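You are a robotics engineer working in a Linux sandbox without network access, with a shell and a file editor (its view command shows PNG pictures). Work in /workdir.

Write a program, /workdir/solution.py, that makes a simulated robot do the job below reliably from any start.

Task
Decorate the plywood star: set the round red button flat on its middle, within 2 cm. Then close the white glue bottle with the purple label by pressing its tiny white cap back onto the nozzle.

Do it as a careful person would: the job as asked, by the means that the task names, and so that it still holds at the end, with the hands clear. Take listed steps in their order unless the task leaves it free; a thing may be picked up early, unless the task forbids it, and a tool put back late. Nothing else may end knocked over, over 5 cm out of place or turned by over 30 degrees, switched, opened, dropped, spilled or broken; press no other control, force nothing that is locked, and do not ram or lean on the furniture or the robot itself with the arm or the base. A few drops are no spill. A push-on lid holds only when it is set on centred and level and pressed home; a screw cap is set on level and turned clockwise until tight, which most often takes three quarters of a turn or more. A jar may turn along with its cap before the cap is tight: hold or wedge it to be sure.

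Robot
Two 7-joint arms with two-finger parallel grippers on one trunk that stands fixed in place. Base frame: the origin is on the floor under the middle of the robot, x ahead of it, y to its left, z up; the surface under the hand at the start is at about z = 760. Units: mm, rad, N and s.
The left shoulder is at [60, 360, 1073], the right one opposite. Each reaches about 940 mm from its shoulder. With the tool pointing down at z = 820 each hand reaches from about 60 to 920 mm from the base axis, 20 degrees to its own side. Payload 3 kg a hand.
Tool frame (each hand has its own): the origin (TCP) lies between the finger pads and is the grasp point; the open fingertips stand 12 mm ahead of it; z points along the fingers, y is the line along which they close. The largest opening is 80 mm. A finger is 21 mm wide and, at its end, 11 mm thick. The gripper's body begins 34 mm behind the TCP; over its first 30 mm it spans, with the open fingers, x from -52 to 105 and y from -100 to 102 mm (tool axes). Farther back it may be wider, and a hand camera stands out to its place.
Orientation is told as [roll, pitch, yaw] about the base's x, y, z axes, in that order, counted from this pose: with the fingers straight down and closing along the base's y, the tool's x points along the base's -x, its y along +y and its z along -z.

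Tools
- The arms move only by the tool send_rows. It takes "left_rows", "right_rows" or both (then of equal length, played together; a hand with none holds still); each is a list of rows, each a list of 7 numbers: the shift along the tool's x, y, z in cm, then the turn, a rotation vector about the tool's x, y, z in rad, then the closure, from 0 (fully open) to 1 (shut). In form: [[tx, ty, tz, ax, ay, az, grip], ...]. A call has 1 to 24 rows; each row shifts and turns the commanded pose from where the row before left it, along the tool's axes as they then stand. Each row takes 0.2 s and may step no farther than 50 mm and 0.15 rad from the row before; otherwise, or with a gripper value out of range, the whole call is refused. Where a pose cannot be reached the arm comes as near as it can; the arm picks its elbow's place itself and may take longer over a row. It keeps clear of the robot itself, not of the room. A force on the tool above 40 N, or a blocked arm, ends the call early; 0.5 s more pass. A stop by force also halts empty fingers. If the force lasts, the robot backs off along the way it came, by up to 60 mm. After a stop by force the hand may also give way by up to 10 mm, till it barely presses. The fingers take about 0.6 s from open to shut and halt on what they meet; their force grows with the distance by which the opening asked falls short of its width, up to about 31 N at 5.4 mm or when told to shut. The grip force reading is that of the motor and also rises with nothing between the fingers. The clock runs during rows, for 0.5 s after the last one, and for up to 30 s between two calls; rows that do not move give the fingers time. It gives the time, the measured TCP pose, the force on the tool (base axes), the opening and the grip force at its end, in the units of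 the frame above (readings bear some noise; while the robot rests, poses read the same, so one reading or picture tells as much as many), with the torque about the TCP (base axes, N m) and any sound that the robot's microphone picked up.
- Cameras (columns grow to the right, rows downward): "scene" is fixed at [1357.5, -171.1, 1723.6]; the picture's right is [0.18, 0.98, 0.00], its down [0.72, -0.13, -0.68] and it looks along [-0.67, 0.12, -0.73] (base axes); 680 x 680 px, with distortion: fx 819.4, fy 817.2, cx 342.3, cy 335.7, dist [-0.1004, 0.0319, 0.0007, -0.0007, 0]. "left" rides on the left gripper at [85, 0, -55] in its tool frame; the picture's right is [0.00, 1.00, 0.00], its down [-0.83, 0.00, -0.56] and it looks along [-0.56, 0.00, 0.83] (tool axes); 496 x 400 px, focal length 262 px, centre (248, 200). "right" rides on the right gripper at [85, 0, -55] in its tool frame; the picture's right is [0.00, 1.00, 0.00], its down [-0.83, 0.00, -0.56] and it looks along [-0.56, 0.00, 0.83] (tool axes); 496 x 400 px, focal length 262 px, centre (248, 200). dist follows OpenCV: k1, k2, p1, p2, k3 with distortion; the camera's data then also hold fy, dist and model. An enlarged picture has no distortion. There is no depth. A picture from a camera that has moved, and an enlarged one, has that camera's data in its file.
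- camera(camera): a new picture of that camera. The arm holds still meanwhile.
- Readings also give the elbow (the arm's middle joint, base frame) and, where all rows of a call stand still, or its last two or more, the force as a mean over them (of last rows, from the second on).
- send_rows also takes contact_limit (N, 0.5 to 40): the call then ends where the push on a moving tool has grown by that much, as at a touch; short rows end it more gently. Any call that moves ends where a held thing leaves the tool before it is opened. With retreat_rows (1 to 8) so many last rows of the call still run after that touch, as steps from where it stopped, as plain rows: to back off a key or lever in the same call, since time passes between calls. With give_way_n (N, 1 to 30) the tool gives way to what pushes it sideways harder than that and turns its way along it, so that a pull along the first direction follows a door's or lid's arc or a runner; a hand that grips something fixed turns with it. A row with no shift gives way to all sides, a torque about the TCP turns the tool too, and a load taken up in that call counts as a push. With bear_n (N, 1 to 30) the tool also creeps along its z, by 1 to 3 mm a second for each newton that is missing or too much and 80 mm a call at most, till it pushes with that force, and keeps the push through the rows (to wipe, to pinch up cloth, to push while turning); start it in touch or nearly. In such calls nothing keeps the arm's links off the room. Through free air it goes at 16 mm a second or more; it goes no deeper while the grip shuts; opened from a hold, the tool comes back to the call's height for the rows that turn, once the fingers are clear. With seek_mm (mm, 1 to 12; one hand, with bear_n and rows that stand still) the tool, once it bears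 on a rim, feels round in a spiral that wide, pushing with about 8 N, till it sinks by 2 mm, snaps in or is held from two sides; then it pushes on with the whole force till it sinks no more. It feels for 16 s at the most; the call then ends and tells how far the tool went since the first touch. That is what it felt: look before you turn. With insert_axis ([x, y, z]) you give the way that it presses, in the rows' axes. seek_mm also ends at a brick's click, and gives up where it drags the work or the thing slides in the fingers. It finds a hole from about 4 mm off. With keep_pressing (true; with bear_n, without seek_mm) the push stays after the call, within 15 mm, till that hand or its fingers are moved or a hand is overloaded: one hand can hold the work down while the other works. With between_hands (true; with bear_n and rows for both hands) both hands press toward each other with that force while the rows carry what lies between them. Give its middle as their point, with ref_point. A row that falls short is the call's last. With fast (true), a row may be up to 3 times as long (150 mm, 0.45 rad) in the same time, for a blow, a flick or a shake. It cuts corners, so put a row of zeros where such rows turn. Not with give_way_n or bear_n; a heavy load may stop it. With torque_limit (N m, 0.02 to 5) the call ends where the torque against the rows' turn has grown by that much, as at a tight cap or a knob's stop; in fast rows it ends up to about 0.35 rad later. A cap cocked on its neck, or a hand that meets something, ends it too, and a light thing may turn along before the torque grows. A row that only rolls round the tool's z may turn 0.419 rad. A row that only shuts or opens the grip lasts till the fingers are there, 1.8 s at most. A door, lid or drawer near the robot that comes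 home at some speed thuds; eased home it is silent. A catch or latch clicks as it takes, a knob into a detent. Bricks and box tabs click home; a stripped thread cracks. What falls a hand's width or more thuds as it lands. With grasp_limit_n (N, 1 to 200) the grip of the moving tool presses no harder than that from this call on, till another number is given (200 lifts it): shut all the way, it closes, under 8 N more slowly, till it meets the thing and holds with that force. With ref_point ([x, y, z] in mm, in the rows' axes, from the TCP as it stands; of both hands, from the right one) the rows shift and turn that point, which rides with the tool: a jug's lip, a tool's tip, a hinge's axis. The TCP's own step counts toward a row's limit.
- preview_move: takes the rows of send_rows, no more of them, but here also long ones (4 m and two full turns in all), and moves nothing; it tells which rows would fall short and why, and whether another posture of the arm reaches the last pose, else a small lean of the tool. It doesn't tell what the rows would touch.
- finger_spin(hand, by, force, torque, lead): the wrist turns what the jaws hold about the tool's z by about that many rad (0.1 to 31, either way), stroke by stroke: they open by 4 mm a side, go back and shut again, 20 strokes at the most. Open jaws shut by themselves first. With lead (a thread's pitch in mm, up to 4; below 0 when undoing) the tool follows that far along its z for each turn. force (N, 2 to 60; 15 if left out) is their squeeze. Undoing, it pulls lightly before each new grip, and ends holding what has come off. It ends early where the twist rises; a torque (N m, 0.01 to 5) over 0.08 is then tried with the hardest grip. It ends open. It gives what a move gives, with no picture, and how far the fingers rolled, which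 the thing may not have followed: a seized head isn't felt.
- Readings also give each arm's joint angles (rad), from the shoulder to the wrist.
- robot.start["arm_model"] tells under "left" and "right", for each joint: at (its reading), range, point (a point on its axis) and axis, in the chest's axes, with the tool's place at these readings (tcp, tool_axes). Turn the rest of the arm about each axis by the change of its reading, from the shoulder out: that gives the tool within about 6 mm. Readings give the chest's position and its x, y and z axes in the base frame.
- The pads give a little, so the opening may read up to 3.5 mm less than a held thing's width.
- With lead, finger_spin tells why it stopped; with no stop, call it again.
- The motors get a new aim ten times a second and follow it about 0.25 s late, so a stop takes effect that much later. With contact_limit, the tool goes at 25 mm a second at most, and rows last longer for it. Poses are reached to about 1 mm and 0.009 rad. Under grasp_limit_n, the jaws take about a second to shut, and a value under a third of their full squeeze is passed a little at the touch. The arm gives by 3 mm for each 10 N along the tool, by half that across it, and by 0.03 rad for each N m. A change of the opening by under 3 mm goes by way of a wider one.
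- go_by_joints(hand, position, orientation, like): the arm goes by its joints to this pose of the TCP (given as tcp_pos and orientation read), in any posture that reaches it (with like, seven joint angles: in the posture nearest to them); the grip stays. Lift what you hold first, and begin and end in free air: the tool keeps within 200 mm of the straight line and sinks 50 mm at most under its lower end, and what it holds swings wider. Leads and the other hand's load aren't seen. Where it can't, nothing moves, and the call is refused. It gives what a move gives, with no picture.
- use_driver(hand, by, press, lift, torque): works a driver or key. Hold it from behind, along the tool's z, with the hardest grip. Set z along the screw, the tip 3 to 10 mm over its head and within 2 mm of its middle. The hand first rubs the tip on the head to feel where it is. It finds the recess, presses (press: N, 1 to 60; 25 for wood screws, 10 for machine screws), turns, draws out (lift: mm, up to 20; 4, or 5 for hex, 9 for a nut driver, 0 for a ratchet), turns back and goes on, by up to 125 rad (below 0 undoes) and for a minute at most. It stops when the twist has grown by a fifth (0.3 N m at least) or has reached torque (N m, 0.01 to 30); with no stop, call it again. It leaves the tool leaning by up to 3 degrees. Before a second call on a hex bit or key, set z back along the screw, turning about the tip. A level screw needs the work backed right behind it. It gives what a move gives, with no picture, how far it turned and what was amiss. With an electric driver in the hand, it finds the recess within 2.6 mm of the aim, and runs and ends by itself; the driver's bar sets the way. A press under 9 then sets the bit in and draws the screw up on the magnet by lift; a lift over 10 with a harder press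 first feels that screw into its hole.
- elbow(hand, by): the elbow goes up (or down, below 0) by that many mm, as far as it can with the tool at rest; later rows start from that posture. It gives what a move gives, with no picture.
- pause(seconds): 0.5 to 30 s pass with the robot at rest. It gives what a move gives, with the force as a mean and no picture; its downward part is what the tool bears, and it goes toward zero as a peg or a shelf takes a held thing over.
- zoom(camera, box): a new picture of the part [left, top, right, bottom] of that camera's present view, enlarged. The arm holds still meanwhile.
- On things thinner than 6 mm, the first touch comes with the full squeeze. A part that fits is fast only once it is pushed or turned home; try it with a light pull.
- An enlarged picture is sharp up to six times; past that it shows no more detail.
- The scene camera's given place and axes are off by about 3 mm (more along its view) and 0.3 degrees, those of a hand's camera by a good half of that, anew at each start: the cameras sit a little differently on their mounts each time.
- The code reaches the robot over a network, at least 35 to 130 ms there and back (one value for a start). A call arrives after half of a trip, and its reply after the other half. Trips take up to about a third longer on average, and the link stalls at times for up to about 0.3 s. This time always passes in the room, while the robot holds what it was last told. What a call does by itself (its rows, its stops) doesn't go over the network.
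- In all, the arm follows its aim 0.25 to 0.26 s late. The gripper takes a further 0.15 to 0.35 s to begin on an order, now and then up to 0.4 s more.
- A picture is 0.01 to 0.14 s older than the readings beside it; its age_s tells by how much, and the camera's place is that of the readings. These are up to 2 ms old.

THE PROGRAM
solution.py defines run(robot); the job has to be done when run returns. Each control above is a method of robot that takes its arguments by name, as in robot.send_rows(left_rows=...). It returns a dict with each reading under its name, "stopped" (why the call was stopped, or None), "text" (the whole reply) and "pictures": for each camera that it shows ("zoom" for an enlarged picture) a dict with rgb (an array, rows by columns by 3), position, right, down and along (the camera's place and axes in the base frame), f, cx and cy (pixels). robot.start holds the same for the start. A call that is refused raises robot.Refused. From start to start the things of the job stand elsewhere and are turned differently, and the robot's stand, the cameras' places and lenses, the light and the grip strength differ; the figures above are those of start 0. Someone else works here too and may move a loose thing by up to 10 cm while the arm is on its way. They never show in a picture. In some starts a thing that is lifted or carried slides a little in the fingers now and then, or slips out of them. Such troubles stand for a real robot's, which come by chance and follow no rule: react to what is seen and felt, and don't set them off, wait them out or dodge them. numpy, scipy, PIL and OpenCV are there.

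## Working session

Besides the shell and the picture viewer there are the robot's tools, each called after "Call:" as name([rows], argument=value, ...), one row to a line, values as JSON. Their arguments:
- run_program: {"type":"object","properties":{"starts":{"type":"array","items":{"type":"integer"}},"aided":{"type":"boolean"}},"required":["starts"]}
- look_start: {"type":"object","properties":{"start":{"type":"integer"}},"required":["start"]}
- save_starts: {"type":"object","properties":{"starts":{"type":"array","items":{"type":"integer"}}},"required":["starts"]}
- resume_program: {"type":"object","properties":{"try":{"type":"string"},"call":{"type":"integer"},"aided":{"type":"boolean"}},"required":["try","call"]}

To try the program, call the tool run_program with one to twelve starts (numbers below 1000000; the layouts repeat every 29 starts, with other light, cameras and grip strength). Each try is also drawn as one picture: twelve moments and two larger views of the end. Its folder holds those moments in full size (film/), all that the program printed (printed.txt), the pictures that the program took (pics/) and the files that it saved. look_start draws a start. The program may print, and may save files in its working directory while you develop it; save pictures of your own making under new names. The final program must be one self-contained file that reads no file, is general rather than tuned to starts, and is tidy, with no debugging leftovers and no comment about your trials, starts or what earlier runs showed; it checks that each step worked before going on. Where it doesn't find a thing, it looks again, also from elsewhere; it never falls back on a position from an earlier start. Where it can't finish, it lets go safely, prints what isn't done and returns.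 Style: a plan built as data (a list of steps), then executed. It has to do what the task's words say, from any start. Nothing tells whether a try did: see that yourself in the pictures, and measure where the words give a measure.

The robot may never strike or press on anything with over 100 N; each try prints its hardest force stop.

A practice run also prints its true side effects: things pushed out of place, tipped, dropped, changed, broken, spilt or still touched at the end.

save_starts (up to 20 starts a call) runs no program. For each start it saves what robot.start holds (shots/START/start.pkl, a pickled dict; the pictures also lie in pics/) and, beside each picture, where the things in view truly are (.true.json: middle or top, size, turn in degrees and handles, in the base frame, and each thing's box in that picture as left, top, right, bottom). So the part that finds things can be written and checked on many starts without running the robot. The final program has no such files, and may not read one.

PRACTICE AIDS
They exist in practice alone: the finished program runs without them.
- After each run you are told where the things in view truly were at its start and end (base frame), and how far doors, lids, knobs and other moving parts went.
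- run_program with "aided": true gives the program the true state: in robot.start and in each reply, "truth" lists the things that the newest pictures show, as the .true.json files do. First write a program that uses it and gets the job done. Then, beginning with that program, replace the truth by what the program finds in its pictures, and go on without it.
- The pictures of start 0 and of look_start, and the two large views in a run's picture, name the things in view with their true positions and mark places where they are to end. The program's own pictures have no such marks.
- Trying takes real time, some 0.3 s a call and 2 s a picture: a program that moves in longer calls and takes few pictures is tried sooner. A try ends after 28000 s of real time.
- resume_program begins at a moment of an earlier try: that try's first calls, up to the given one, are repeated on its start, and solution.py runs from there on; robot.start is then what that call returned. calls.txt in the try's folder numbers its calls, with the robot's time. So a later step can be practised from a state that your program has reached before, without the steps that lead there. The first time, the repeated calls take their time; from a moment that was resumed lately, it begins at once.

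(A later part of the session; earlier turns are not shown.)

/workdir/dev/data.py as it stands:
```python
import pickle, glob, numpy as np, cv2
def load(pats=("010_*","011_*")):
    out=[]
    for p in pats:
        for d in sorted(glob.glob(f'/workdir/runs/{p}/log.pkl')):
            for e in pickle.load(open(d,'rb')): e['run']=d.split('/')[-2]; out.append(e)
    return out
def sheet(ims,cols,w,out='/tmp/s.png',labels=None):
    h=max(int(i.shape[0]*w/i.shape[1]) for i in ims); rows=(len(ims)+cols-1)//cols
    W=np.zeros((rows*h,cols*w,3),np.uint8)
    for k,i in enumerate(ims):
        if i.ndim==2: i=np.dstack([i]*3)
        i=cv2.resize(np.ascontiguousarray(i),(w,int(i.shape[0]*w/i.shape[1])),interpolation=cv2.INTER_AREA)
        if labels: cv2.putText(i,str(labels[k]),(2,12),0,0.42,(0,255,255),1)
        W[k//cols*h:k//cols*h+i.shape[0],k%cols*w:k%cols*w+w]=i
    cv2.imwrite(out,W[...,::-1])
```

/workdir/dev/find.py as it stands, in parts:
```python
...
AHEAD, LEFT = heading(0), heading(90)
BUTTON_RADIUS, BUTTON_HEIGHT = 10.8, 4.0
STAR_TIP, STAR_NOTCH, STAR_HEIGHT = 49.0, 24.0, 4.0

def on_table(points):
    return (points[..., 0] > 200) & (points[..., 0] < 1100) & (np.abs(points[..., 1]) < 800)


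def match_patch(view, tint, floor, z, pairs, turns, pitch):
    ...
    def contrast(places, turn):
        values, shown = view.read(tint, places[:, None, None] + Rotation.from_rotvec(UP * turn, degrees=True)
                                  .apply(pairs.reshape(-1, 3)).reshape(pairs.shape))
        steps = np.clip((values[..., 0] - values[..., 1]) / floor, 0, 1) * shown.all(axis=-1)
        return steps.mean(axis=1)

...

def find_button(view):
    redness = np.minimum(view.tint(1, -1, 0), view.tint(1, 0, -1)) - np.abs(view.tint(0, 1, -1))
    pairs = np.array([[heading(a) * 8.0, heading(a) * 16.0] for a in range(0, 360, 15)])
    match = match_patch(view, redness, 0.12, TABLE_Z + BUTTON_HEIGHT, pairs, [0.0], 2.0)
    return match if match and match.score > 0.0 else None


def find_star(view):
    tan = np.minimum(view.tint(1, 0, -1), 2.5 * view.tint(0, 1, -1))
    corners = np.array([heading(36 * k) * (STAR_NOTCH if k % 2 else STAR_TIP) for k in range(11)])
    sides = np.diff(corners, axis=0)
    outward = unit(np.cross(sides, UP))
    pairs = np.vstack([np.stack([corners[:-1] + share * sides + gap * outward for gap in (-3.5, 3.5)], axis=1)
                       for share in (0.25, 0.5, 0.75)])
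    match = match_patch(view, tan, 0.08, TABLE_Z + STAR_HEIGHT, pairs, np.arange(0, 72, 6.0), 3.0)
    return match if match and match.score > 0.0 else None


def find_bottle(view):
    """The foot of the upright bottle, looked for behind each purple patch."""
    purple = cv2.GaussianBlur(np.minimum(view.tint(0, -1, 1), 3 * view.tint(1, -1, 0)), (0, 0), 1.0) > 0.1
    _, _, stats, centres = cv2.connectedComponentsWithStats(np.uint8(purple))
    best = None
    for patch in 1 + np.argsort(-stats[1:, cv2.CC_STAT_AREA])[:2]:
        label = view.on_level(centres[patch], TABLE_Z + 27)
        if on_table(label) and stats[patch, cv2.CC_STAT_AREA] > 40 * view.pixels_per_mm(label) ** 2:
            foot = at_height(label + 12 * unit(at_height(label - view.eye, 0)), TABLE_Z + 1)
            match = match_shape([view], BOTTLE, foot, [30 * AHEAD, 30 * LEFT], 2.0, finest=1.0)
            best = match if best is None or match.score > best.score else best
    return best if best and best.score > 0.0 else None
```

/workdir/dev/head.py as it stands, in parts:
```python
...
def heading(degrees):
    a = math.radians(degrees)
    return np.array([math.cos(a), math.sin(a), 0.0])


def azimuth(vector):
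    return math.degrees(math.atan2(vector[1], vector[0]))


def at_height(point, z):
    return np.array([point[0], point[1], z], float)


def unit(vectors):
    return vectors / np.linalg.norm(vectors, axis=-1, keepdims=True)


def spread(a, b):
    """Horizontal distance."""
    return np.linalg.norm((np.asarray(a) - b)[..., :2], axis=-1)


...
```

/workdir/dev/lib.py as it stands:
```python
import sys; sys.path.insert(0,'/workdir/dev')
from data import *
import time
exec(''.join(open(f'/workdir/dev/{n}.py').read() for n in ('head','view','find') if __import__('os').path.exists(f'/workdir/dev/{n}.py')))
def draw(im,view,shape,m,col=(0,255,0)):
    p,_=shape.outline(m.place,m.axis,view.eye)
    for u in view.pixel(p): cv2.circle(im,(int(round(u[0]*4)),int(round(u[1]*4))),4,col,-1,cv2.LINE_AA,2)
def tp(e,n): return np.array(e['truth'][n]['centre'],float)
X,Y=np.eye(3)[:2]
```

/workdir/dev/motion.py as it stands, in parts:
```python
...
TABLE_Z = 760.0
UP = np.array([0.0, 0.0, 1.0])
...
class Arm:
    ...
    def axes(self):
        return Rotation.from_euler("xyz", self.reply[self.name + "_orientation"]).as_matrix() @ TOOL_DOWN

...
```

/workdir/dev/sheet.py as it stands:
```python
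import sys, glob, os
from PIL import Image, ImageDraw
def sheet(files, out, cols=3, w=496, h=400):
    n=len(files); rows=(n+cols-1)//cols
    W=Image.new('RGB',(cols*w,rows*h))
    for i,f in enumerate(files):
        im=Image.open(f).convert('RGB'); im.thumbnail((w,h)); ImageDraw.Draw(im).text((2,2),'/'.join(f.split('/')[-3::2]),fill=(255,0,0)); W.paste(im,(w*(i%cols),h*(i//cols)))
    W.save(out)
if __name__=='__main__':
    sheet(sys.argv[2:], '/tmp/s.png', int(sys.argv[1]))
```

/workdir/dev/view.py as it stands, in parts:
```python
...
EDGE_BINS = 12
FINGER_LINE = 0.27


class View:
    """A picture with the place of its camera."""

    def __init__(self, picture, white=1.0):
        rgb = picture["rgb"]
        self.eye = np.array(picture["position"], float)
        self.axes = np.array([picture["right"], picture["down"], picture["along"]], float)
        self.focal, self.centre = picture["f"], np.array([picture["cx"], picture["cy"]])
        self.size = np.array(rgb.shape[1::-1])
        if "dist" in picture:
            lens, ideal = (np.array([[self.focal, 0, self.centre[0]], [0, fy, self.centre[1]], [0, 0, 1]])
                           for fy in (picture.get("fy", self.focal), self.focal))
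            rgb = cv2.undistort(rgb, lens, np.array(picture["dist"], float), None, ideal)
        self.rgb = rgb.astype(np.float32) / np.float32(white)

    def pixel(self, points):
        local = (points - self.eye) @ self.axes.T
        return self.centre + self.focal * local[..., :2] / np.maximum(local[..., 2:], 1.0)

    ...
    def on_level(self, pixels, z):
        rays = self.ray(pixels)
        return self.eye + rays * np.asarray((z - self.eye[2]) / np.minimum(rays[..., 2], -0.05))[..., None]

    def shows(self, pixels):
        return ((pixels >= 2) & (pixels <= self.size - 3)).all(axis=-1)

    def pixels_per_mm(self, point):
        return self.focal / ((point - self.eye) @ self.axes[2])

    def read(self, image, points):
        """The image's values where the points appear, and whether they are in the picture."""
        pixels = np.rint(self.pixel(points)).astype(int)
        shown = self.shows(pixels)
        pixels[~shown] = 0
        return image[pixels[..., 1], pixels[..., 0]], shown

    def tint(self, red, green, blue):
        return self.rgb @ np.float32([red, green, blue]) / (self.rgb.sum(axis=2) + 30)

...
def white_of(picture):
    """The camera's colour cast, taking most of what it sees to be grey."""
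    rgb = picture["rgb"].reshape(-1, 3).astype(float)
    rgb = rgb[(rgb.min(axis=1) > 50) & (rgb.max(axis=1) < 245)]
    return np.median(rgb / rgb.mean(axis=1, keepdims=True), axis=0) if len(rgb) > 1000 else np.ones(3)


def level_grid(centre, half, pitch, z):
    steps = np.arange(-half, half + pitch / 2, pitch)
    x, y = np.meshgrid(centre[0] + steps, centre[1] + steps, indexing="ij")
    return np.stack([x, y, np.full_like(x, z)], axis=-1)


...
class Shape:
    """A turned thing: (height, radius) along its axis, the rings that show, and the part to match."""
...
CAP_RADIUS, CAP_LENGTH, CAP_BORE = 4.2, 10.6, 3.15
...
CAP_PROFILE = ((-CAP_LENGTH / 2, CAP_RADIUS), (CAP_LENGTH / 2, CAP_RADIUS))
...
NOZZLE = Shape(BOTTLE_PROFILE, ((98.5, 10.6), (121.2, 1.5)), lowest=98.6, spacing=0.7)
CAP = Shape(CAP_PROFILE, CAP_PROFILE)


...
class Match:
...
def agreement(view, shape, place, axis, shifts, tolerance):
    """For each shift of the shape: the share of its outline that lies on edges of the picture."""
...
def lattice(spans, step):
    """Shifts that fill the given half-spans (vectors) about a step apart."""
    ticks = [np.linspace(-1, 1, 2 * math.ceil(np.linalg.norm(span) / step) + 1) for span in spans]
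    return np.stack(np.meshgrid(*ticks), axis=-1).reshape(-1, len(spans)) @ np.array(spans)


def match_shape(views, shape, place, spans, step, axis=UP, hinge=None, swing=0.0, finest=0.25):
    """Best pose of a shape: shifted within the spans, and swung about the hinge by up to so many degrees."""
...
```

View /tmp/s.png

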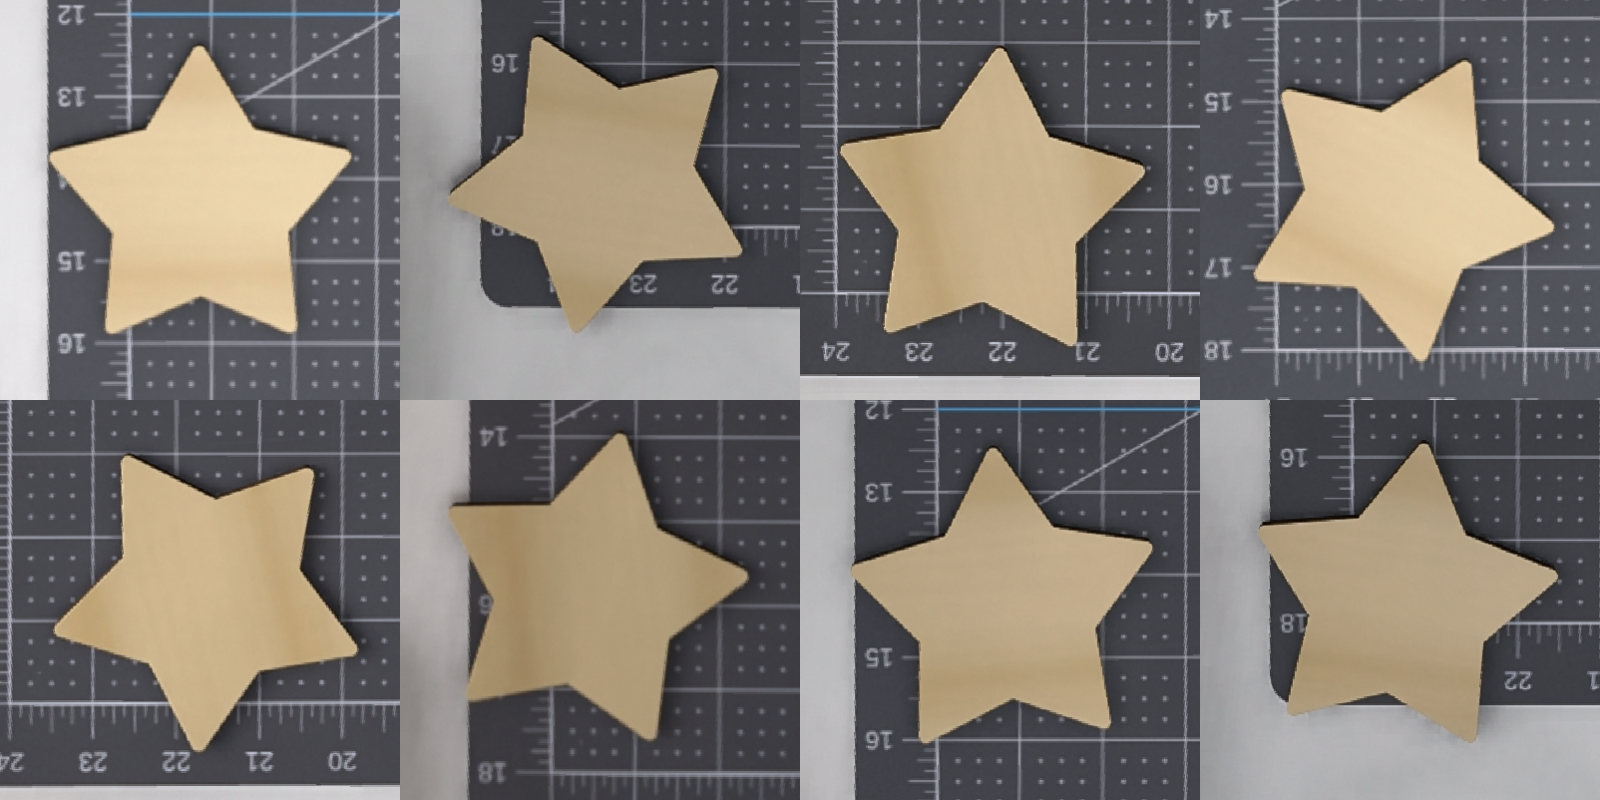

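```bash
cd /workdir; python3 - <<'E'
s=open('dev/find.py').read()
s=s.replace("49.0, 24.0, 4.0","50.0, 27.5, 4.0").replace("tan, 0.08,","tan, 0.045,")
s=s.replace("np.clip((values[..., 0] - values[..., 1]) / floor, 0, 1)","np.clip((values[..., 0] - 1.5 * values[..., 1].clip(0)) / floor, 0, 1)")
s=s.replace("heading(a) * 8.0, heading(a) * 16.0","heading(a) * 8.5, heading(a) * 15.0")
open('dev/find.py','w').write(s)
E
cat > /tmp/a.py <<'E'
exec(open('/workdir/dev/lib.py').read())
import json
for n in range(29):
    s=pickle.load(open(f'shots/{n}/start.pkl','rb')); T={}
    for c in ('scene','left','right'):
        for t in json.load(open(f'shots/{n}/pics/000_{c}.true.json'))['things']: T[t['name']]=np.array(t['centre'])
    out=f'{n:2d} '; t0=time.time()
    for name,f in (('button',find_button),('plywood star',find_star)):
        for c in ('scene','left','right'):
            m=f(View(s['pictures'][c],white_of(s['pictures'][c])))
            out+= '    -     ' if m is None else f'{m.score:.2f}/{spread(m.place,T[name]) if name in T else -1:<5.0f}'
        out+='| '
    print(out,round(time.time()-t0,1))
D=load()
for tag,name,f in (('button_look','button',find_button),('button_hover','button',find_button),('placed','button',find_button),('parked','button',find_button),('star_look','plywood star',find_star),('star_hover','plywood star',find_star),('placed','plywood star',find_star),('bottle_far','plywood star',find_star)):
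    out=tag+' '
    for e in [e for e in D if e['tag']==tag]:
        s=pickle.load(open(f"shots/{e['run'].split('start')[1]}/start.pkl",'rb')); m=f(View(e['pic'],white_of(s['pictures'][e['cam']])))
        out+= '    -     ' if m is None else f'{m.score:.2f}/{spread(m.place,tp(e,name)):<5.1f}'
    print(out)
E
time python3 /tmp/a.py | sed 's/np.float64//g'
```

```text
 0 1.00/3    0.81/614      -     | 0.96/6    0.66/4    0.88/5    |  1.9
 1 1.00/6    0.77/652      -     | 0.95/2    0.84/6    0.90/6    |  1.8
 2 1.00/2    0.78/694  1.00/2    | 1.00/6    0.96/4    1.00/6    |  1.5
 3 1.00/7    0.76/698  1.00/6    | 1.00/2    0.82/5    0.89/8    |  1.9
 4 1.00/10   0.76/598  0.95/4    | 0.98/13   0.98/5    1.00/1    |  1.6
 5 1.00/7    0.80/622  1.00/4    | 0.97/5    0.84/5    1.00/10   |  1.8
 6 1.00/2    0.79/690  1.00/5    | 0.99/3    0.94/3    0.93/4    |  2.1
 7 1.00/11   0.80/614  1.00/4    | 1.00/10   0.86/4    0.96/10   |  1.8
 8 1.00/17   0.61/432  1.00/3    | 1.00/8    0.57/7    0.95/2    |  1.5
 9 1.00/8    1.00/9    0.97/3    | 0.87/10   0.76/7    0.76/6    |  1.6
10 1.00/8    0.77/672  1.00/3    | 1.00/9    0.78/4    0.95/4    |  1.5
11 1.00/11   0.78/683  0.99/5    | 1.00/11   0.90/5    0.93/1    |  1.8
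12 1.00/6    1.00/4        -     | 1.00/4    0.73/6    0.94/8    |  1.5
13 1.00/6    0.76/771  1.00/1    | 1.00/9    0.79/2    0.98/4    |  1.5
14 1.00/1    0.80/683      -     | 1.00/3    0.64/454  1.00/8    |  1.5
15 1.00/1    0.78/635  1.00/2    | 0.99/6    0.75/4    0.79/8    |  1.9
16 1.00/1    0.79/630  0.85/4    | 1.00/3    0.69/440  0.90/7    |  1.6
17 1.00/5    0.77/615  1.00/3    | 1.00/3    0.94/6    1.00/8    |  1.7
18 1.00/3    0.79/597  1.00/4    | 0.99/7    0.73/3    0.92/4    |  1.8
19 1.00/8    0.83/619  1.00/4    | 1.00/5    0.90/1    1.00/4    |  1.7
20 1.00/4    0.78/750      -     | 0.98/7    0.88/6    0.99/5    |  1.4
21 1.00/1    0.98/11       -     | 1.00/4    0.74/7    0.84/4    |  1.5
22 1.00/9    0.80/707  1.00/2    | 1.00/3    0.81/6    0.90/4    |  1.8
23 1.00/2    0.77/590  0.96/5    | 1.00/4    0.97/5    0.98/8    |  1.9
24 1.00/5    0.71/731  1.00/3    | 0.90/7    0.70/4    0.83/4    |  1.6
25 1.00/2    0.73/721  1.00/4    | 1.00/3    0.74/4    0.82/4    |  2.0
26 1.00/3    0.80/771  0.67/1    | 1.00/7    0.99/4    1.00/7    |  2.1
27 1.00/4    0.77/644  0.92/4    | 1.00/4    1.00/4    1.00/1    |  2.0
28 1.00/4    0.74/589  1.00/4    | 1.00/2    0.78/2    0.99/1    |  1.6
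button_look 1.00/3.5  1.00/4.0  1.00/0.2  1.00/3.8  1.00/2.2  1.00/2.5  1.00/2.9  1.00/4.9  1.00/1.2  1.00/1.4  
button_hover 1.00/5.9  1.00/6.6      -     1.00/1.4  1.00/6.7  1.00/4.0  1.00/4.9      -     1.00/4.9  1.00/6.8  0.99/3.3  1.00/4.5  
placed 1.00/1.4  1.00/1.4  1.00/2.7  1.00/1.0  1.00/1.4  1.00/1.1  1.00/1.3  1.00/1.0  1.00/1.3  1.00/0.8  
parked 1.00/0.5  0.63/2.1  1.00/3.4  1.00/2.4  1.00/2.3  1.00/1.4  1.00/1.9  0.71/2.1  1.00/2.7  1.00/2.6  
star_look 1.00/1.0  1.00/6.8  1.00/3.9  1.00/1.3  1.00/3.9  1.00/4.7  1.00/2.3  1.00/0.5  1.00/2.8  1.00/4.7  
star_hover 1.00/2.7  1.00/6.1  1.00/4.7  1.00/5.3  1.00/1.6  1.00/5.6  1.00/2.6  1.00/4.0  1.00/5.2  1.00/4.8  
placed 1.00/2.6  1.00/5.6  1.00/4.3  1.00/5.4  1.00/1.6  1.00/5.1  1.00/2.4  1.00/3.8  1.00/4.6  1.00/4.7  
bottle_far 0.96/4.6  0.87/4.8  0.70/5.8  0.85/3.4  0.74/5.2  0.70/3.3  0.97/4.5  0.87/3.4  0.92/0.4  0.73/3.6  
real	1m2.475s
user	0m58.775s
sys	0m4.227s
```

```bash
cd /workdir; cat > /tmp/a.py <<'E'
exec(open('/workdir/dev/lib.py').read())
D=load(); S=[]; ims=[]
for e in D:
    if e['tag'] in('button_hover','placed','button_look'):
        v=View(e['pic']); b=tp(e,'button')-2*UP
        if v.shows(v.pixel(b)) and find_button(v): S.append([v,b.copy(),b,e['tag']])
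def mk(p):
    prof=((0,p['r0']),(p['h1'],p['R']),(p['h2'],p['R']),(4,p['rt']))
    return Shape(prof,(prof[0],prof[2],(4,p['ri'])),spacing=1.0)
for p in (dict(r0=10.3,h1=1,R=10.8,h2=3.2,rt=10,ri=8),):
  for it in range(3):
    for s in S: s[1]=match_shape([s[0]],mk(p),s[1],[6*X,6*Y] if it==0 else [X*.6,Y*.6],.7 if it==0 else .3,finest=0.15).place
    def sc(p): sh=mk(p); return np.mean([agreement(s[0],sh,s[1],UP,lattice([X*.3,Y*.3],.15),0.2).max() for s in S])
    for k in p:
        ds=np.array([-2,-1,-.5,0,.5,1,2])*(0.3)/(1+it)
        v=[sc({**p,k:p[k]+d}) if not(k=='h2' and p[k]+d>=4 or k=='h1' and p[k]+d<=0) else 0 for d in ds]; p[k]=round(float(p[k]+ds[np.argmax(v)]),2)
    print(round(sc(p),3),p)
for s in S:
    ray=unit(s[2]-s[0].eye); m=match_shape([s[0]],mk(p),s[1],[3*X,3*Y,25*ray],1.0)
    print(s[3],(s[1]-s[2]).round(1),(m.place-s[2]).round(1),round(m.score,2))
for s in S[:8]:
    im=s[0].rgb.astype(np.uint8); draw(im,s[0],mk(p),Match(s[1],UP,0)); u=s[0].pixel(s[1]).astype(int); ims.append(cv2.resize(im[max(u[1]-90,0):u[1]+90,u[0]-90:u[0]+90],(360,360)))
sheet(ims,4,360)
E
time python3 /tmp/a.py | sed 's/np.float64//g'
```

```text
0.72 {'r0': 9.7, 'h1': 1.0, 'R': 10.65, 'h2': 2.6, 'rt': 10.0, 'ri': 8.0}
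0.733 {'r0': 9.4, 'h1': 0.93, 'R': 10.72, 'h2': 2.45, 'rt': 9.93, 'ri': 7.92}
0.74 {'r0': 9.2, 'h1': 1.03, 'R': 10.67, 'h2': 2.35, 'rt': 9.93, 'ri': 7.92}
button_look [-2.1  0.4  0. ] [-2.8  0.4  1.9] 0.89
button_hover [-3.6 -0.1  0. ] [-1.1  0.3 -3.1] 0.67
placed [-2.1 -2.4  0. ] [-1.5 -1.4 -1.8] 0.71
button_look [-2.6 -0.1  0. ] [-2.2 -0.1 -0.9] 0.87
button_hover [-2.5 -3.5  0. ] [-0.6  0.7 -6.1] 0.73
placed [-1.8 -2.5  0. ] [-1.  -0.  -3.5] 0.74
button_look [1.2 0.  0. ] [0.2 0.  2.8] 0.91
button_hover [ 0.3 -0.2  0. ] [ 0.5 -0.2 -0.2] 0.65
placed [1.1 0.3 0. ] [1.1 0.3 0. ] 0.78
button_look [-2.5  0.8  0. ] [-2.9  0.8  0.9] 0.86
button_hover [-4.   2.7  0. ] [-2.2  1.8 -2.4] 0.64
placed [-1.3 -2.8  0. ] [-1.1 -1.9 -1.4] 0.74
button_look [-1.1 -0.9  0. ] [-0.9 -0.9 -0.7] 0.83
button_hover [-1.8 -0.8  0. ] [-1.7 -0.7 -0.1] 0.73
placed [-0.  -3.1  0. ] [-0.3 -3.7  0.7] 0.75
button_look [-1.4  0.   0. ] [-2.2 -0.   2.4] 0.75
button_hover [-2.6 -2.1  0. ] [-6.  -3.9  4.8] 0.66
placed [-0.8 -1.   0. ] [-1.2 -1.7  1. ] 0.75
button_look [-1.6  1.2  0. ] [-2.   1.2  1.2] 0.91
button_hover [-2.7  1.4  0. ] [-2.   1.4 -0.7] 0.68
placed [-1.3 -0.7  0. ] [-1.1 -0.4 -0.5] 0.76
button_look [-3.7  1.2  0. ] [-3.7  1.2  0.7] 0.87
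button_hover [-4.6 -0.2  0. ] [-4.2 -0.1 -0.4] 0.81
placed [-1.8 -2.1  0. ] [-1.8 -2.2  0.2] 0.78
button_look [0.4 1.  0. ] [-1.9  0.7  6.4] 0.9
button_hover [1.1 0.8 0. ] [0.6 0.7 0.5] 0.63
placed [-0.7 -0.1  0. ] [-2.4 -4.4  3.8] 0.76
button_look [ 0.1 -0.1  0. ] [-1.3 -0.1  3.9] 0.89
button_hover [-2.5 -0.1  0. ] [-1.5 -0.1 -1.1] 0.7
placed [-0.5 -2.4  0. ] [-0.2 -1.7 -0.7] 0.72
real	0m14.608s
user	0m13.539s
sys	0m1.313s
```

View /tmp/s.png

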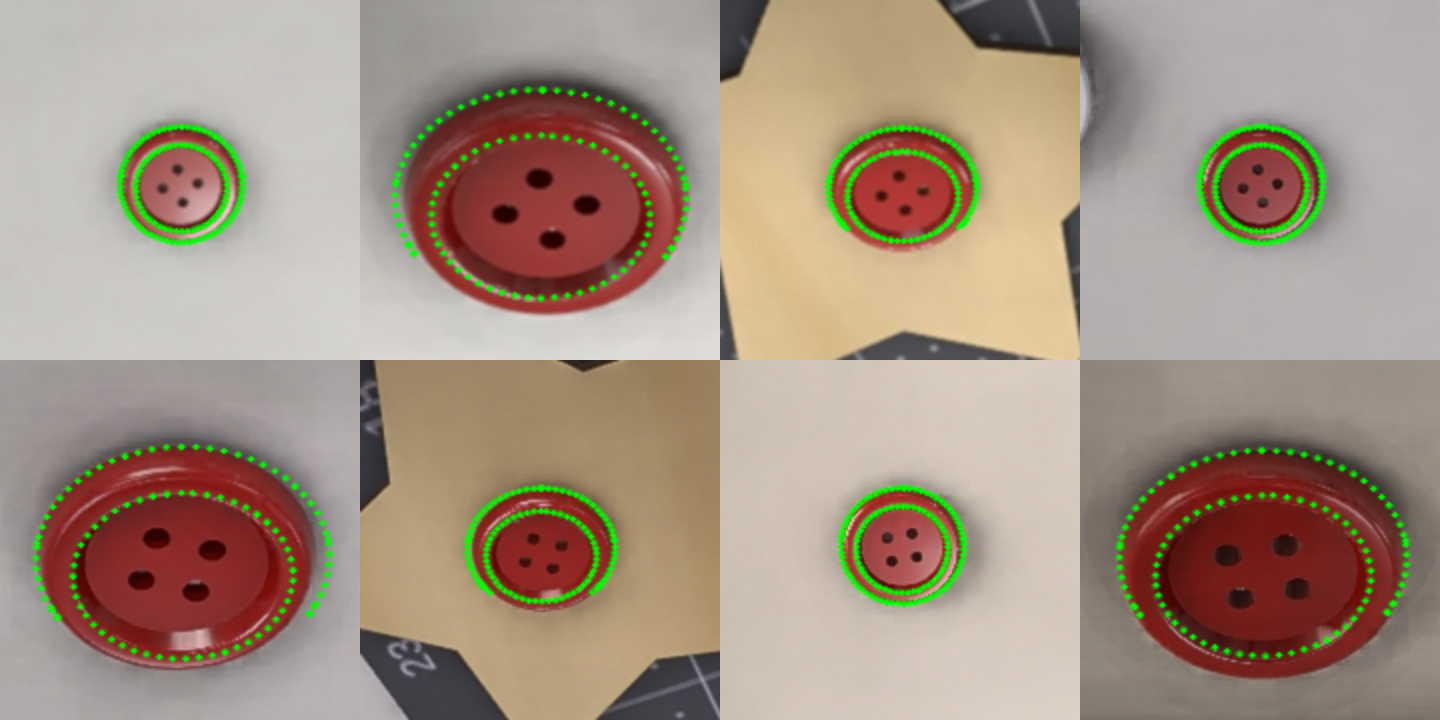

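```bash
cd /workdir; ls runs/011_start6 runs/011_start6/film; python3 dev/sheet.py 3 $(ls runs/011_start6/film/*.png | sed -n '4p;5p;7p;9p;10p;11p'); cat > /tmp/a.py <<'E'
import json,numpy as np
for n in range(29):
    T={}
    for c in ('scene','left','right'):
        for t in json.load(open(f'/workdir/shots/{n}/pics/000_{c}.true.json'))['things']: T[t['name']]=np.array(t['centre'])
    o=T['glue bottle']-[719,129,0]
    print(n,o[:2],(T['plywood star']-o)[:2],(T['button']-o)[:2],end=' | ' if n%2==0 else '\n')
E
python3 /tmp/a.py
```

```text
runs/011_start6:
calls.txt
film
film.png
log.pkl
pics
printed.txt
solution.py

runs/011_start6/film:
00_0s.png
01_13s.png
02_19s.png
03_32s.png
04_37s.png
05_50s.png
06_56s.png
07_67s.png
08_75s.png
09_88s.png
10_94s.png
11_104s.png
0 [0. 0.] [750.  -4.] [ 665. -157.] | 1 [0. 0.] [708. -23.] [ 660. -201.]
2 [-50.   0.] [755. -26.] [ 651. -241.] | 3 [0. 0.] [751.  -7.] [ 459. -170.]
4 [0. 0.] [679. -33.] [ 653. -143.] | 5 [0. 0.] [766. -43.] [ 589. -145.]
6 [-50.   0.] [766. -39.] [ 536. -197.] | 7 [-50.   0.] [762.  -6.] [ 592. -136.]
8 [50.  0.] [757. -24.] [ 472. -145.] | 9 [50.  0.] [722. -37.] [ 689. -206.]
10 [  0. -50.] [728. -16.] [ 540. -179.] | 11 [0. 0.] [754.  25.] [ 689. -237.]
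12 [0. 0.] [758. -11.] [ 673. -150.] | 13 [0. 0.] [722.   2.] [ 460. -251.]
14 [  0. -50.] [735. -44.] [ 634. -223.] | 15 [  0. -50.] [748. -18.] [ 475. -105.]
16 [  0. -50.] [757. -33.] [ 647. -171.] | 17 [0. 0.] [700. -22.] [ 577. -141.]
18 [50.  0.] [744.   2.] [ 590. -122.] | 19 [ 0. 50.] [738. -22.] [ 661. -181.]
20 [  0. -50.] [683. -35.] [ 477. -238.] | 21 [0. 0.] [749.  20.] [ 679. -130.]
22 [0. 0.] [731.  32.] [ 480. -187.] | 23 [0. 0.] [734. -42.] [ 694. -140.]
24 [0. 0.] [703. -38.] [ 508. -232.] | 25 [ 0. 50.] [722. -40.] [ 524. -227.]
26 [-50.   0.] [727. -29.] [ 479. -261.] | 27 [ 50. -50.] [681. -34.] [ 642. -186.]
28 [-50. -50.] [735.  27.] [ 580. -106.] | 
```

View /tmp/s.png

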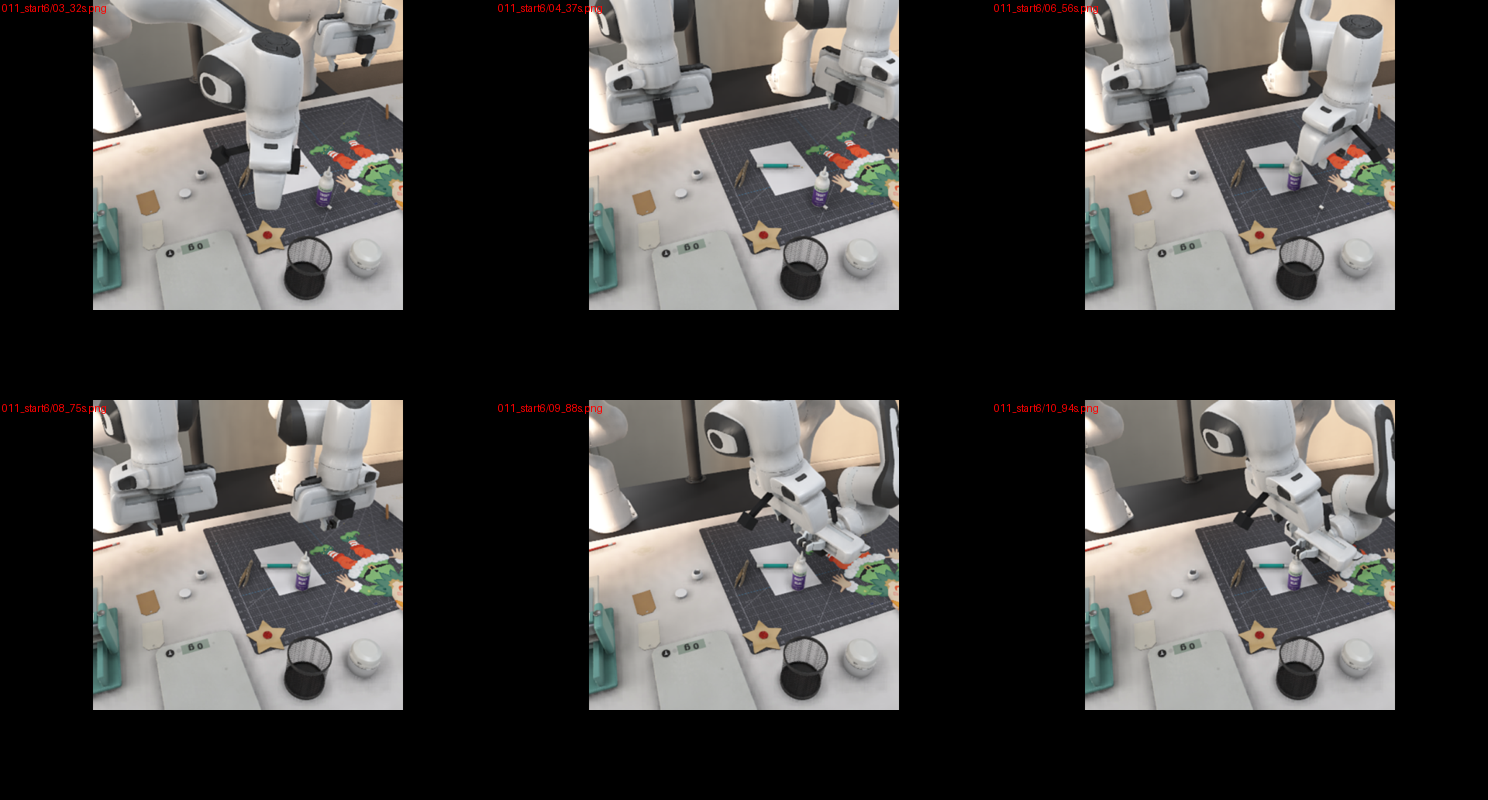

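```bash
cd /workdir; python3 - <<'E'
import pickle,numpy as np
for n in (0,3,7):
    s=pickle.load(open(f'shots/{n}/start.pkl','rb'))
    print(s['chest position'],s['left_tcp_pos'],s['right_tcp_pos'],s['left_joint angles'],s['right_joint angles'])
for h in ('left','right'):
    m=s['arm_model'][h]; print(m.keys() if isinstance(m,dict) else type(m))
    for j in m['joints'] if 'joints' in m else []: print(j)
E
cat runs/011_start6/printed.txt | head -8; sed -n 8,24p runs/011_start6/calls.txt | cut -c1-220; cat runs/011_start0/printed.txt | cut -c1-260
```

```text
[-0.1, 0.1, 1073.0] [555.2, 224.3, 1019.6] [569.3, -240.0, 1116.3] [0.178, -0.042, 0.089, 2.258, 0.005, 0.923, 0.264] [0.147, -0.105, 0.084, 2.072, 0.009, 1.173, 0.225]
[0.1, 0.0, 1073.2] [527.8, 299.3, 1122.0] [492.2, -189.7, 1095.3] [0.012, -0.265, 0.106, 2.227, 0.03, 1.18, 0.105] [0.204, -0.271, 0.161, 2.299, 0.047, 1.11, 0.339]
[-0.0, -0.0, 1073.1] [551.9, 236.8, 1034.7] [595.9, -137.9, 1108.2] [0.119, -0.08, 0.126, 2.26, 0.012, 0.96, 0.236] [0.314, 0.073, 0.08, 1.88, -0.007, 1.189, 0.398]
dict_keys(['at', 'range', 'point', 'axis', 'slides', 'tcp', 'tool_axes'])
dict_keys(['at', 'range', 'point', 'axis', 'slides', 'tcp', 'tool_axes'])
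STOP right stopped in row 7 (right hand): the force on the tool passed its limit at 40 N (the readings are from after the stop); the commanded pose is now the measured one [ 485.5 -196.9  772.2] [ 486. -197.  768.] 0.002 12.5 stopped in row 7 (right hand): the force on the tool passed its limit at 40 N (the readings are from after the stop); the commanded pose is now the measured one
button 20.7 20.7 [-0.5 -0.2 10.5] 0
place touched [716.4 -38.9 777.4] 20.7
placed [717. -39. 767.] 0 [716. -39. 763.]
parked [601. 104. 823.] 0
cap [ 0.5 -0.   4.5] 8.3 11.1
[-0.023, 0.37, 0.04, 2.314, 1.82, 1.435, 0.438]
cap [ 0.3 -0.4  5. ] 0 8.3
8 5.7 s send_rows
9 5.8 s zoom
10 7.2 s send_rows
11 8.6 s send_rows
12 9.4 s send_rows
13 9.5 s zoom
14 10.5 s send_rows
15 12.5 s send_rows
16 13.3 s send_rows
17 14.9 s send_rows
18 16.9 s send_rows
19 17.1 s zoom
20 19.3 s send_rows
21 19.4 s zoom
22 22.1 s send_rows
23 23.9 s send_rows
24 24.0 s zoom
moved button_hover button [665.0, -157.0, 762.0] [706.0, -200.0, 762.0] 0
button 20.6 20.6 [ 0.5 -0.1  9.8] 0
place touched [749.2  -3.5 777.3] 20.6
placed [749.  -4. 767.] 0 [750.  -4. 763.]
parked [684. 117. 823.] 0
STOP left stopped in row 4 (left hand): the force on the tool passed its limit at 40 N (the readings are from after the stop); the commanded pose is now the measured one [742.1 136.2 816.4] [742. 136. 810.] 0.009 65.0 stopped in row 4 (left hand): the force on
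STOP left stopped in row 4 (left hand): the force on the tool passed its limit at 50 N (the readings are from after the stop); the commanded pose is now the measured one [745.1 134.  812.3] [742. 136. 780.] 0.049 66.5 stopped in row 4 (left hand): the force on
cap [-1.9  0.6  6.8] 8.2 12.6
STOP left stopped in row 8 (left hand): the held thing left the tool; the commanded pose is now the measured one [740.2 138.5 949.6] [742. 136. 950.] 0.026 82.2 stopped in row 8 (left hand): the held thing left the tool; the commanded pose is now the measured 
moved lost glue cap [742.0, 138.0, 783.0] [742.0, 125.0, 767.0] 90
cap lost {'name': 'glue cap', 'centre': [742.0, 125.0, 767.0], 'size': [9.0, 9.0, 11.0], 'yaw': -73.0, 'tilt': 90, 'foot_top_z': [761.0, 772.0]}
```

```bash
cd /workdir; python3 - <<'E'
import pickle,numpy as np
s=pickle.load(open(f'shots/0/start.pkl','rb'))
for h in ('left','right'): print(np.array(s['arm_model'][h]['range']).round(2).tolist())
E
cat dev/kin.py; cat runs/011_start18/printed.txt | cut -c1-300 | tail -4; cat runs/011_start25/printed.txt | cut -c1-200 | tail -7
```

```text
[[-2.86, 2.86], [-1.73, 1.73], [-2.86, 2.86], [0.1, 3.04], [-2.86, 2.86], [-0.58, 3.12], [-3.65, 2.08]]
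[[-2.86, 2.86], [-1.73, 1.73], [-2.86, 2.86], [0.1, 3.04], [-2.86, 2.86], [-0.58, 3.12], [-3.65, 2.08]]
import numpy as np, pickle
from scipy.spatial.transform import Rotation as Rot
from scipy.optimize import least_squares
import sys; sys.path.insert(0,'/workdir/dev')
from base import *
st=pickle.load(open('/workdir/shots/0/start.pkl','rb'))
def fk(h,q):
    m=st['arm_model'][h]; R=np.eye(3); t=np.zeros(3); pts=[]
    for i in range(7):
        a=np.array(m['axis'][i]); a=a/np.linalg.norm(a); p=np.array(m['point'][i])
        pts.append(R@p+t+[0,0,1073])
        Q=Rot.from_rotvec(a*(q[i]-m['at'][i])).as_matrix()
        t=t+R@(p-Q@p); R=R@Q
    return R@np.array(m['tcp'])+t+[0,0,1073], R@np.array(m['tool_axes']).T, np.array(pts)
def ik(h,p,R,q0=None,margin=0.05):
    m=st['arm_model'][h]; rg=np.array(m['range']); q0=np.array(m['at'] if q0 is None else q0)
    def f(q):
        a,A,_=fk(h,q); return np.r_[a-p,200*Rot.from_matrix(A@R.T).as_rotvec(),0.3*(q-q0)]
    r=least_squares(f,np.clip(q0,rg[:,0]+margin+.01,rg[:,1]-margin-.01),bounds=(rg[:,0]+margin,rg[:,1]-margin))
    return r.x, np.linalg.norm(r.fun[:6])
def side(az,up=0):
    z=np.array([np.cos(np.radians(az))*np.cos(np.radians(up)),np.sin(np.radians(az))*np.cos(np.radians(up)),np.sin(np.radians(up))])
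    y=np.cross(z,[0,0,1]); y/=np.linalg.norm(y); return np.column_stack([np.cross(y,z),y,z])
if __name__=='__main__':
    np.set_printoptions(precision=2,suppress=True,linewidth=150)
    print(fk('left',[0.178, 0.452, 0.073, 1.737, -0.038, 0.958, 0.267])[0])
    for P in [(692,136),(742,136),(792,136),(792,86),(820,86),(860,100)]:
        q,e=ik('left',np.array([*P,775]),frame(-160),[0.2,.5,0,1.5,0,1,-2.4]); print(P,q,round(e,1))
    for P in [(610,110),(660,110),(719,129),(769,79)]:
      for az in [-30,-45,-60,-75,-90,-110]:
        best=[]
        for q0 in ([0.2,.5,0,1.5,1,0.5,-2.4],[0.2,.5,0,1.5,-1,0.5,-2.4],[0.2,.5,0,1.5,1,0.5,1],[0.2,.5,0,1.5,-1,0.5,1]):
            q,e=ik('left',np.array([*P,885]),side(az),q0)
            if e<1: best.append(q)
        print(P,az,best[:1], best and fk('left',best[0])[2][[3,4,6]].round().tolist())
cap [0.3 0.  5.7] 8.3 15.2
STOP left stopped in row 8 (left hand): the held thing left the tool; the commanded pose is now the measured one [792.3 137.3 949.8] [792. 136. 950.] 0.002 66.9 stopped in row 8 (left hand): the held thing left the tool; the commanded pose is now the measured one
moved lost glue cap [792.0, 136.0, 784.0] [817.0, 140.0, 767.0] 90
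cap lost {'name': 'glue cap', 'centre': [817.0, 140.0, 767.0], 'size': [9.0, 9.0, 11.0], 'yaw': -83.0, 'tilt': 90, 'foot_top_z': [761.0, 773.0]}
cap [-0.9  0.1  6.8] 8.0 26.6
[-0.106, 0.475, 0.023, 2.147, 1.728, 1.475, 0.511]
cap [-0.3 -0.5 11. ] 0 8.2
touch touched 880.5
press 10 879.5 [] None 23.1
press 14 876.4 ['heard: snap'] snap 23.5
end [652. 155. 880.] 0 [652. 155. 823.]
```

```bash
cd /workdir; python3 - <<'E'
s=open('dev/find.py').read()
s=s.replace('''def find_button(view):''','''def find_button(view, level=TABLE_Z):''').replace("TABLE_Z + BUTTON_HEIGHT, pairs, [0.0], 2.0)\n    return match if match and match.score > 0.0","level + BUTTON_HEIGHT / 2, pairs, [0.0], 2.0)\n    return match if match and match.score > 0.9")
s=s.replace("tan, 0.045,","tan, 0.035,").replace("3.0)\n    return match if match and match.score > 0.0","3.0)\n    return match if match and match.score > 0.82")
s=s.replace("return best if best and best.score > 0.0 else None","return best if best and best.score > 0.36 else None")
s+='''

def match_cap(view, place, span, finest):
    """The cap lying or standing near this place, whichever suits the picture better."""
    spans = [span * AHEAD, span * LEFT]
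    lying = match_shape([view], CAP, at_height(place, TABLE_Z + 1 + CAP_RADIUS), spans, 1.0, AHEAD, UP, 90, finest)
    standing = match_shape([view], CAP, at_height(place, TABLE_Z + 1 + CAP_LENGTH / 2), spans, 1.0, finest=finest)
    return max(lying, standing, key=lambda match: match.score)


def looks_white(view, place):
    inside = view.read(view.rgb, place + lattice([2.5 * AHEAD, 2.5 * LEFT], 0.7))[0].mean(axis=0)
    around = view.read(view.rgb, at_height(place, TABLE_Z) + [14 * heading(a) for a in range(0, 360, 15)])[0]
    return np.ptp(inside) < 0.22 * inside.max() and inside.mean() > max(70.0, 0.6 * np.median(around))


def find_caps(view, centre, half, finest=0.5):
    """Small white cylinders on the table around the centre, the likeliest first."""
    view = view.without_lines(1.6 * view.pixels_per_mm(centre))
    middle = at_height(centre, TABLE_Z + 5)
    places = level_grid(middle, half, 1.5, middle[2])
    facing = unit(unit(view.eye - middle) + UP)
    roundness = agreement(view, CAP_SIZED_RING, middle, facing, (places - middle).reshape(-1, 3), 1.2)
    roundness = roundness.reshape(places.shape[:2]) * view.clear_of_hand(places)
    peaks = (roundness == ndimage.maximum_filter(roundness, 9)) & (roundness > 0.45)
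    likely = [p for p in places[peaks][np.argsort(-roundness[peaks])] if looks_white(view, p)]
    return sorted((match_cap(view, p, 3, finest) for p in likely[:10]), key=lambda match: -match.score)


# ---------------------------------------------------------------- what else is on the table

LOW_THINGS = TABLE_Z + 28


def tall_points(views):
    """Edge points that stand well above the table, from pictures taken a little apart."""
    levels = TABLE_Z + np.arange(-8.0, 200.0, 4.0)
    size = tuple(views[0].size)
    corners = np.float32([[0, 0], [size[0], 0], [size[0], size[1] / 2], [0, size[1] / 2]])
    pixels = np.stack(np.meshgrid(np.arange(size[0]), np.arange(size[1])), axis=-1)
    details = []
    for view in views:
        light = cv2.GaussianBlur(np.log(view.rgb.mean(axis=2) + 25), (0, 0), 0.8)
        details.append(light - cv2.GaussianBlur(light, (0, 0), 4))
    points = []
    for view, detail in zip(views, details):
        chosen = view.edges & view.clear_of_hand(view.on_level(pixels, TABLE_Z))
        costs = np.zeros((len(levels), chosen.sum()))
        for other, other_detail in zip(views, details):
            for k, z in enumerate(levels if other is not view else ()):
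                warp = cv2.getPerspectiveTransform(corners, np.float32(other.pixel(view.on_level(corners, z))))
                moved = cv2.warpPerspective(other_detail, warp, size, flags=cv2.INTER_LINEAR | cv2.WARP_INVERSE_MAP)
                misfit, energy = (cv2.blur(a, (9, 9))[chosen] for a in ((moved - detail) ** 2, moved ** 2 + detail ** 2))
                costs[k] += misfit / (energy + 5e-5) / (len(views) - 1)
        least, heights = costs.min(axis=0), levels[costs.argmin(axis=0)]
        rival = np.where(np.abs(levels[:, None] - heights) > 18, costs, 1.0).min(axis=0)
        sure = (least < 0.25) & (rival > 1.5 * least + 0.05) & (heights > LOW_THINGS)
        points.append(view.on_level(pixels[chosen][sure], heights[sure]))
    cells, counts = np.unique(np.rint(np.vstack(points) / 8), axis=0, return_counts=True)
    return cells[(counts >= 6) & on_table(cells * 8)] * 8


class Ground:
    """How much each spot looks like a thing (1) rather than bare mat, paper or table top (0)."""

    def __init__(self, views, centre, half):
        grid = level_grid(centre, half, 1.0, TABLE_Z + 3)
        self.corner, self.map = grid[0, 0], np.ones(grid.shape[:2])
        for view in views:
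            rgb, shown = view.read(np.uint8(view.rgb.clip(0, 255)), grid)
            fine, broad = (cv2.medianBlur(rgb, size) + 25.0 for size in (5, 41))
            contrast = np.abs(np.log(fine / broad)).max(axis=2) / 0.3
            colour = (np.ptp(fine, axis=2) / fine.sum(axis=2) - 0.05) / 0.03
            seen = shown & view.clear_of_hand(grid)
            self.map = np.minimum(self.map, np.where(seen, np.maximum(contrast, colour).clip(0, 1) ** 2, 1.0))

    def clutter(self, points):
        cells = np.rint(points - self.corner)[..., :2].astype(int).clip(0, len(self.map) - 1)
        return self.map[cells[..., 0], cells[..., 1]]
'''
open('dev/find.py','w').write(s)
s=open('dev/view.py').read()
s=s.replace("FINGER_LINE = 0.27\n","")
s=s.replace("def __init__(self, picture, white=1.0):\n        rgb","def __init__(self, picture, white=1.0, on_hand=True):\n        self.picture, self.white, self.on_hand = picture, white, on_hand\n        rgb")
s=s.replace('''    def tint(self''','''    def clear_of_hand(self, points):
        """Whether the sight of these points passes the camera's own fingers."""
        local = (points - self.eye) @ self.axes.T
        return (local[..., 1] < 0.24 * local[..., 2]) | (not self.on_hand)

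    def without_lines(self, pixels):
        """The same view with bright lines thinner than this wiped out."""
        view = View(self.picture, self.white, self.on_hand)
        brush = cv2.getStructuringElement(cv2.MORPH_ELLIPSE, (2 * round(pixels / 2) + 1,) * 2)
        view.rgb = cv2.morphologyEx(view.rgb, cv2.MORPH_OPEN, brush)
        return view

    def tint(self''')
s=s.replace("CAP = Shape(CAP_PROFILE, CAP_PROFILE)","CAP = Shape(CAP_PROFILE, CAP_PROFILE)\nCAP_SIZED_RING = Shape(((-0.1, 0.1), (0.1, 0.1)), ((0, 5.2),), lowest=math.inf, spacing=1.6)")
open('dev/view.py','w').write(s)
E
cat > /tmp/a.py <<'E'
exec(open('/workdir/dev/lib.py').read())
D=load(); ims=[]
def V(e):
    s=pickle.load(open(f"shots/{e['run'].split('start')[1]}/start.pkl",'rb')); return View(e['pic'],white_of(s['pictures'][e['cam']]),e['cam']!='scene')
for tag,half,fin in (('lost',150,.5),('scene_bottle',130,.5),('bottle_look',130,.5),('cap_first',15,.25),('cap_hover',15,.25)):
    for e in [e for e in D if e['tag']==tag][:6]:
        if 'glue cap' not in e['truth']: continue
        c=tp(e,'glue cap'); t0=time.time()
        ms=find_caps(V(e),c+[5,5,0],half,fin)
        print(tag,e['run'],e['cam'],[(round(m.score,2),round(spread(m.place,c),1),'S' if m.axis[2]>.5 else round(azimuth(m.axis)%180)) for m in ms[:4]],round(time.time()-t0,1))
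sv=[e for e in D if e['tag']=='survey']
for i in (1,3,5,7):
    vs=[V(e) for e in sv[3*i:3*i+3]]; t0=time.time()
    P=tall_points(vs); t1=time.time(); g=Ground(vs,[700,-150],330); print(len(P),t1-t0,time.time()-t1)
    im=np.dstack([np.uint8(g.map*200)]*3)
    for p in sorted(P.tolist(),key=lambda a:a[2]):
        col=cv2.applyColorMap(np.uint8([[np.clip((p[2]-761)*2,0,255)]]),cv2.COLORMAP_JET)[0,0][::-1].tolist()
        cv2.circle(im,(int(p[1]+480),int(p[0]-370)),3,col,-1)
    ims.append(im)
sheet(ims,2,661)
E
time python3 /tmp/a.py | sed 's/np.float64//g'
```

```text
lost 011_start0 scene [((0.71), (2.2), 15), ((0.53), (137.5), 68), ((0.52), (144.1), 68), ((0.51), (133.8), 60)] 1.0
lost 011_start0 left [((0.64), (90.0), 90), ((0.62), (1.0), 'S'), ((0.6), (140.8), 0), ((0.56), (95.5), 90)] 0.6
lost 011_start18 scene [((0.65), (5.0), 8), ((0.42), (151.6), 120), ((0.34), (144.3), 'S'), ((0.33), (74.1), 90)] 0.7
lost 011_start18 left [((0.68), (1.4), 7), ((0.62), (120.1), 0), ((0.59), (144.4), 0), ((0.59), (41.0), 83)] 0.6
scene_bottle 011_start0 scene [((0.77), (1.6), 22), ((0.54), (149.8), 67), ((0.49), (148.4), 67), ((0.47), (146.7), 158)] 0.7
bottle_look 010_start4 left [((0.7), (0.5), 22), ((0.45), (103.0), 0), ((0.45), (67.1), 7), ((0.44), (83.2), 7)] 0.5
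bottle_look 010_start5 left [((0.65), (0.7), 22), ((0.43), (84.9), 7), ((0.36), (83.3), 0)] 0.3
bottle_look 011_start0 left [((0.55), (0.7), 22), ((0.48), (106.0), 7), ((0.45), (85.7), 0), ((0.38), (23.0), 128)] 0.5
bottle_look 011_start10 left [((0.62), (1.0), 22), ((0.43), (83.6), 7), ((0.4), (157.9), 0), ((0.37), (87.0), 165)] 0.5
bottle_look 011_start18 left [((0.55), (1.4), 22), ((0.38), (90.7), 60), ((0.35), (13.5), 'S'), ((0.33), (79.9), 97)] 0.4
bottle_look 011_start25 left [((0.62), (1.6), 22), ((0.44), (155.9), 60), ((0.37), (87.1), 7), ((0.31), (98.8), 90)] 0.4
cap_first 010_start4 left [((0.64), (0.6), 22)] 0.2
cap_first 010_start5 left [((0.58), (1.1), 19)] 0.2
cap_first 011_start0 left [((0.56), (0.5), 19), ((0.33), (10.3), 0)] 0.2
cap_first 011_start10 left [((0.66), (1.5), 19), ((0.29), (7.8), 180)] 0.2
cap_first 011_start18 left [((0.62), (1.8), 19)] 0.2
cap_first 011_start25 left [((0.74), (1.7), 19)] 0.2
cap_hover 010_start4 left [((0.7), (0.6), 19), ((0.2), (9.3), 19)] 0.2
cap_hover 010_start5 left [((0.64), (0.2), 19)] 0.2
cap_hover 011_start0 left [((0.53), (1.5), 19)] 0.2
cap_hover 011_start10 left [((0.65), (1.8), 19), ((0.2), (14.5), 0)] 0.2
cap_hover 011_start18 left [((0.61), (0.2), 19)] 0.2
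cap_hover 011_start25 left [((0.73), (1.1), 19)] 0.2
89 1.3826990127563477 0.6865341663360596
35 1.3980259895324707 0.6488327980041504
158 1.5458381175994873 0.6879849433898926
59 1.407808780670166 0.6311604976654053
real	0m19.349s
user	0m20.950s
sys	0m1.690s
```

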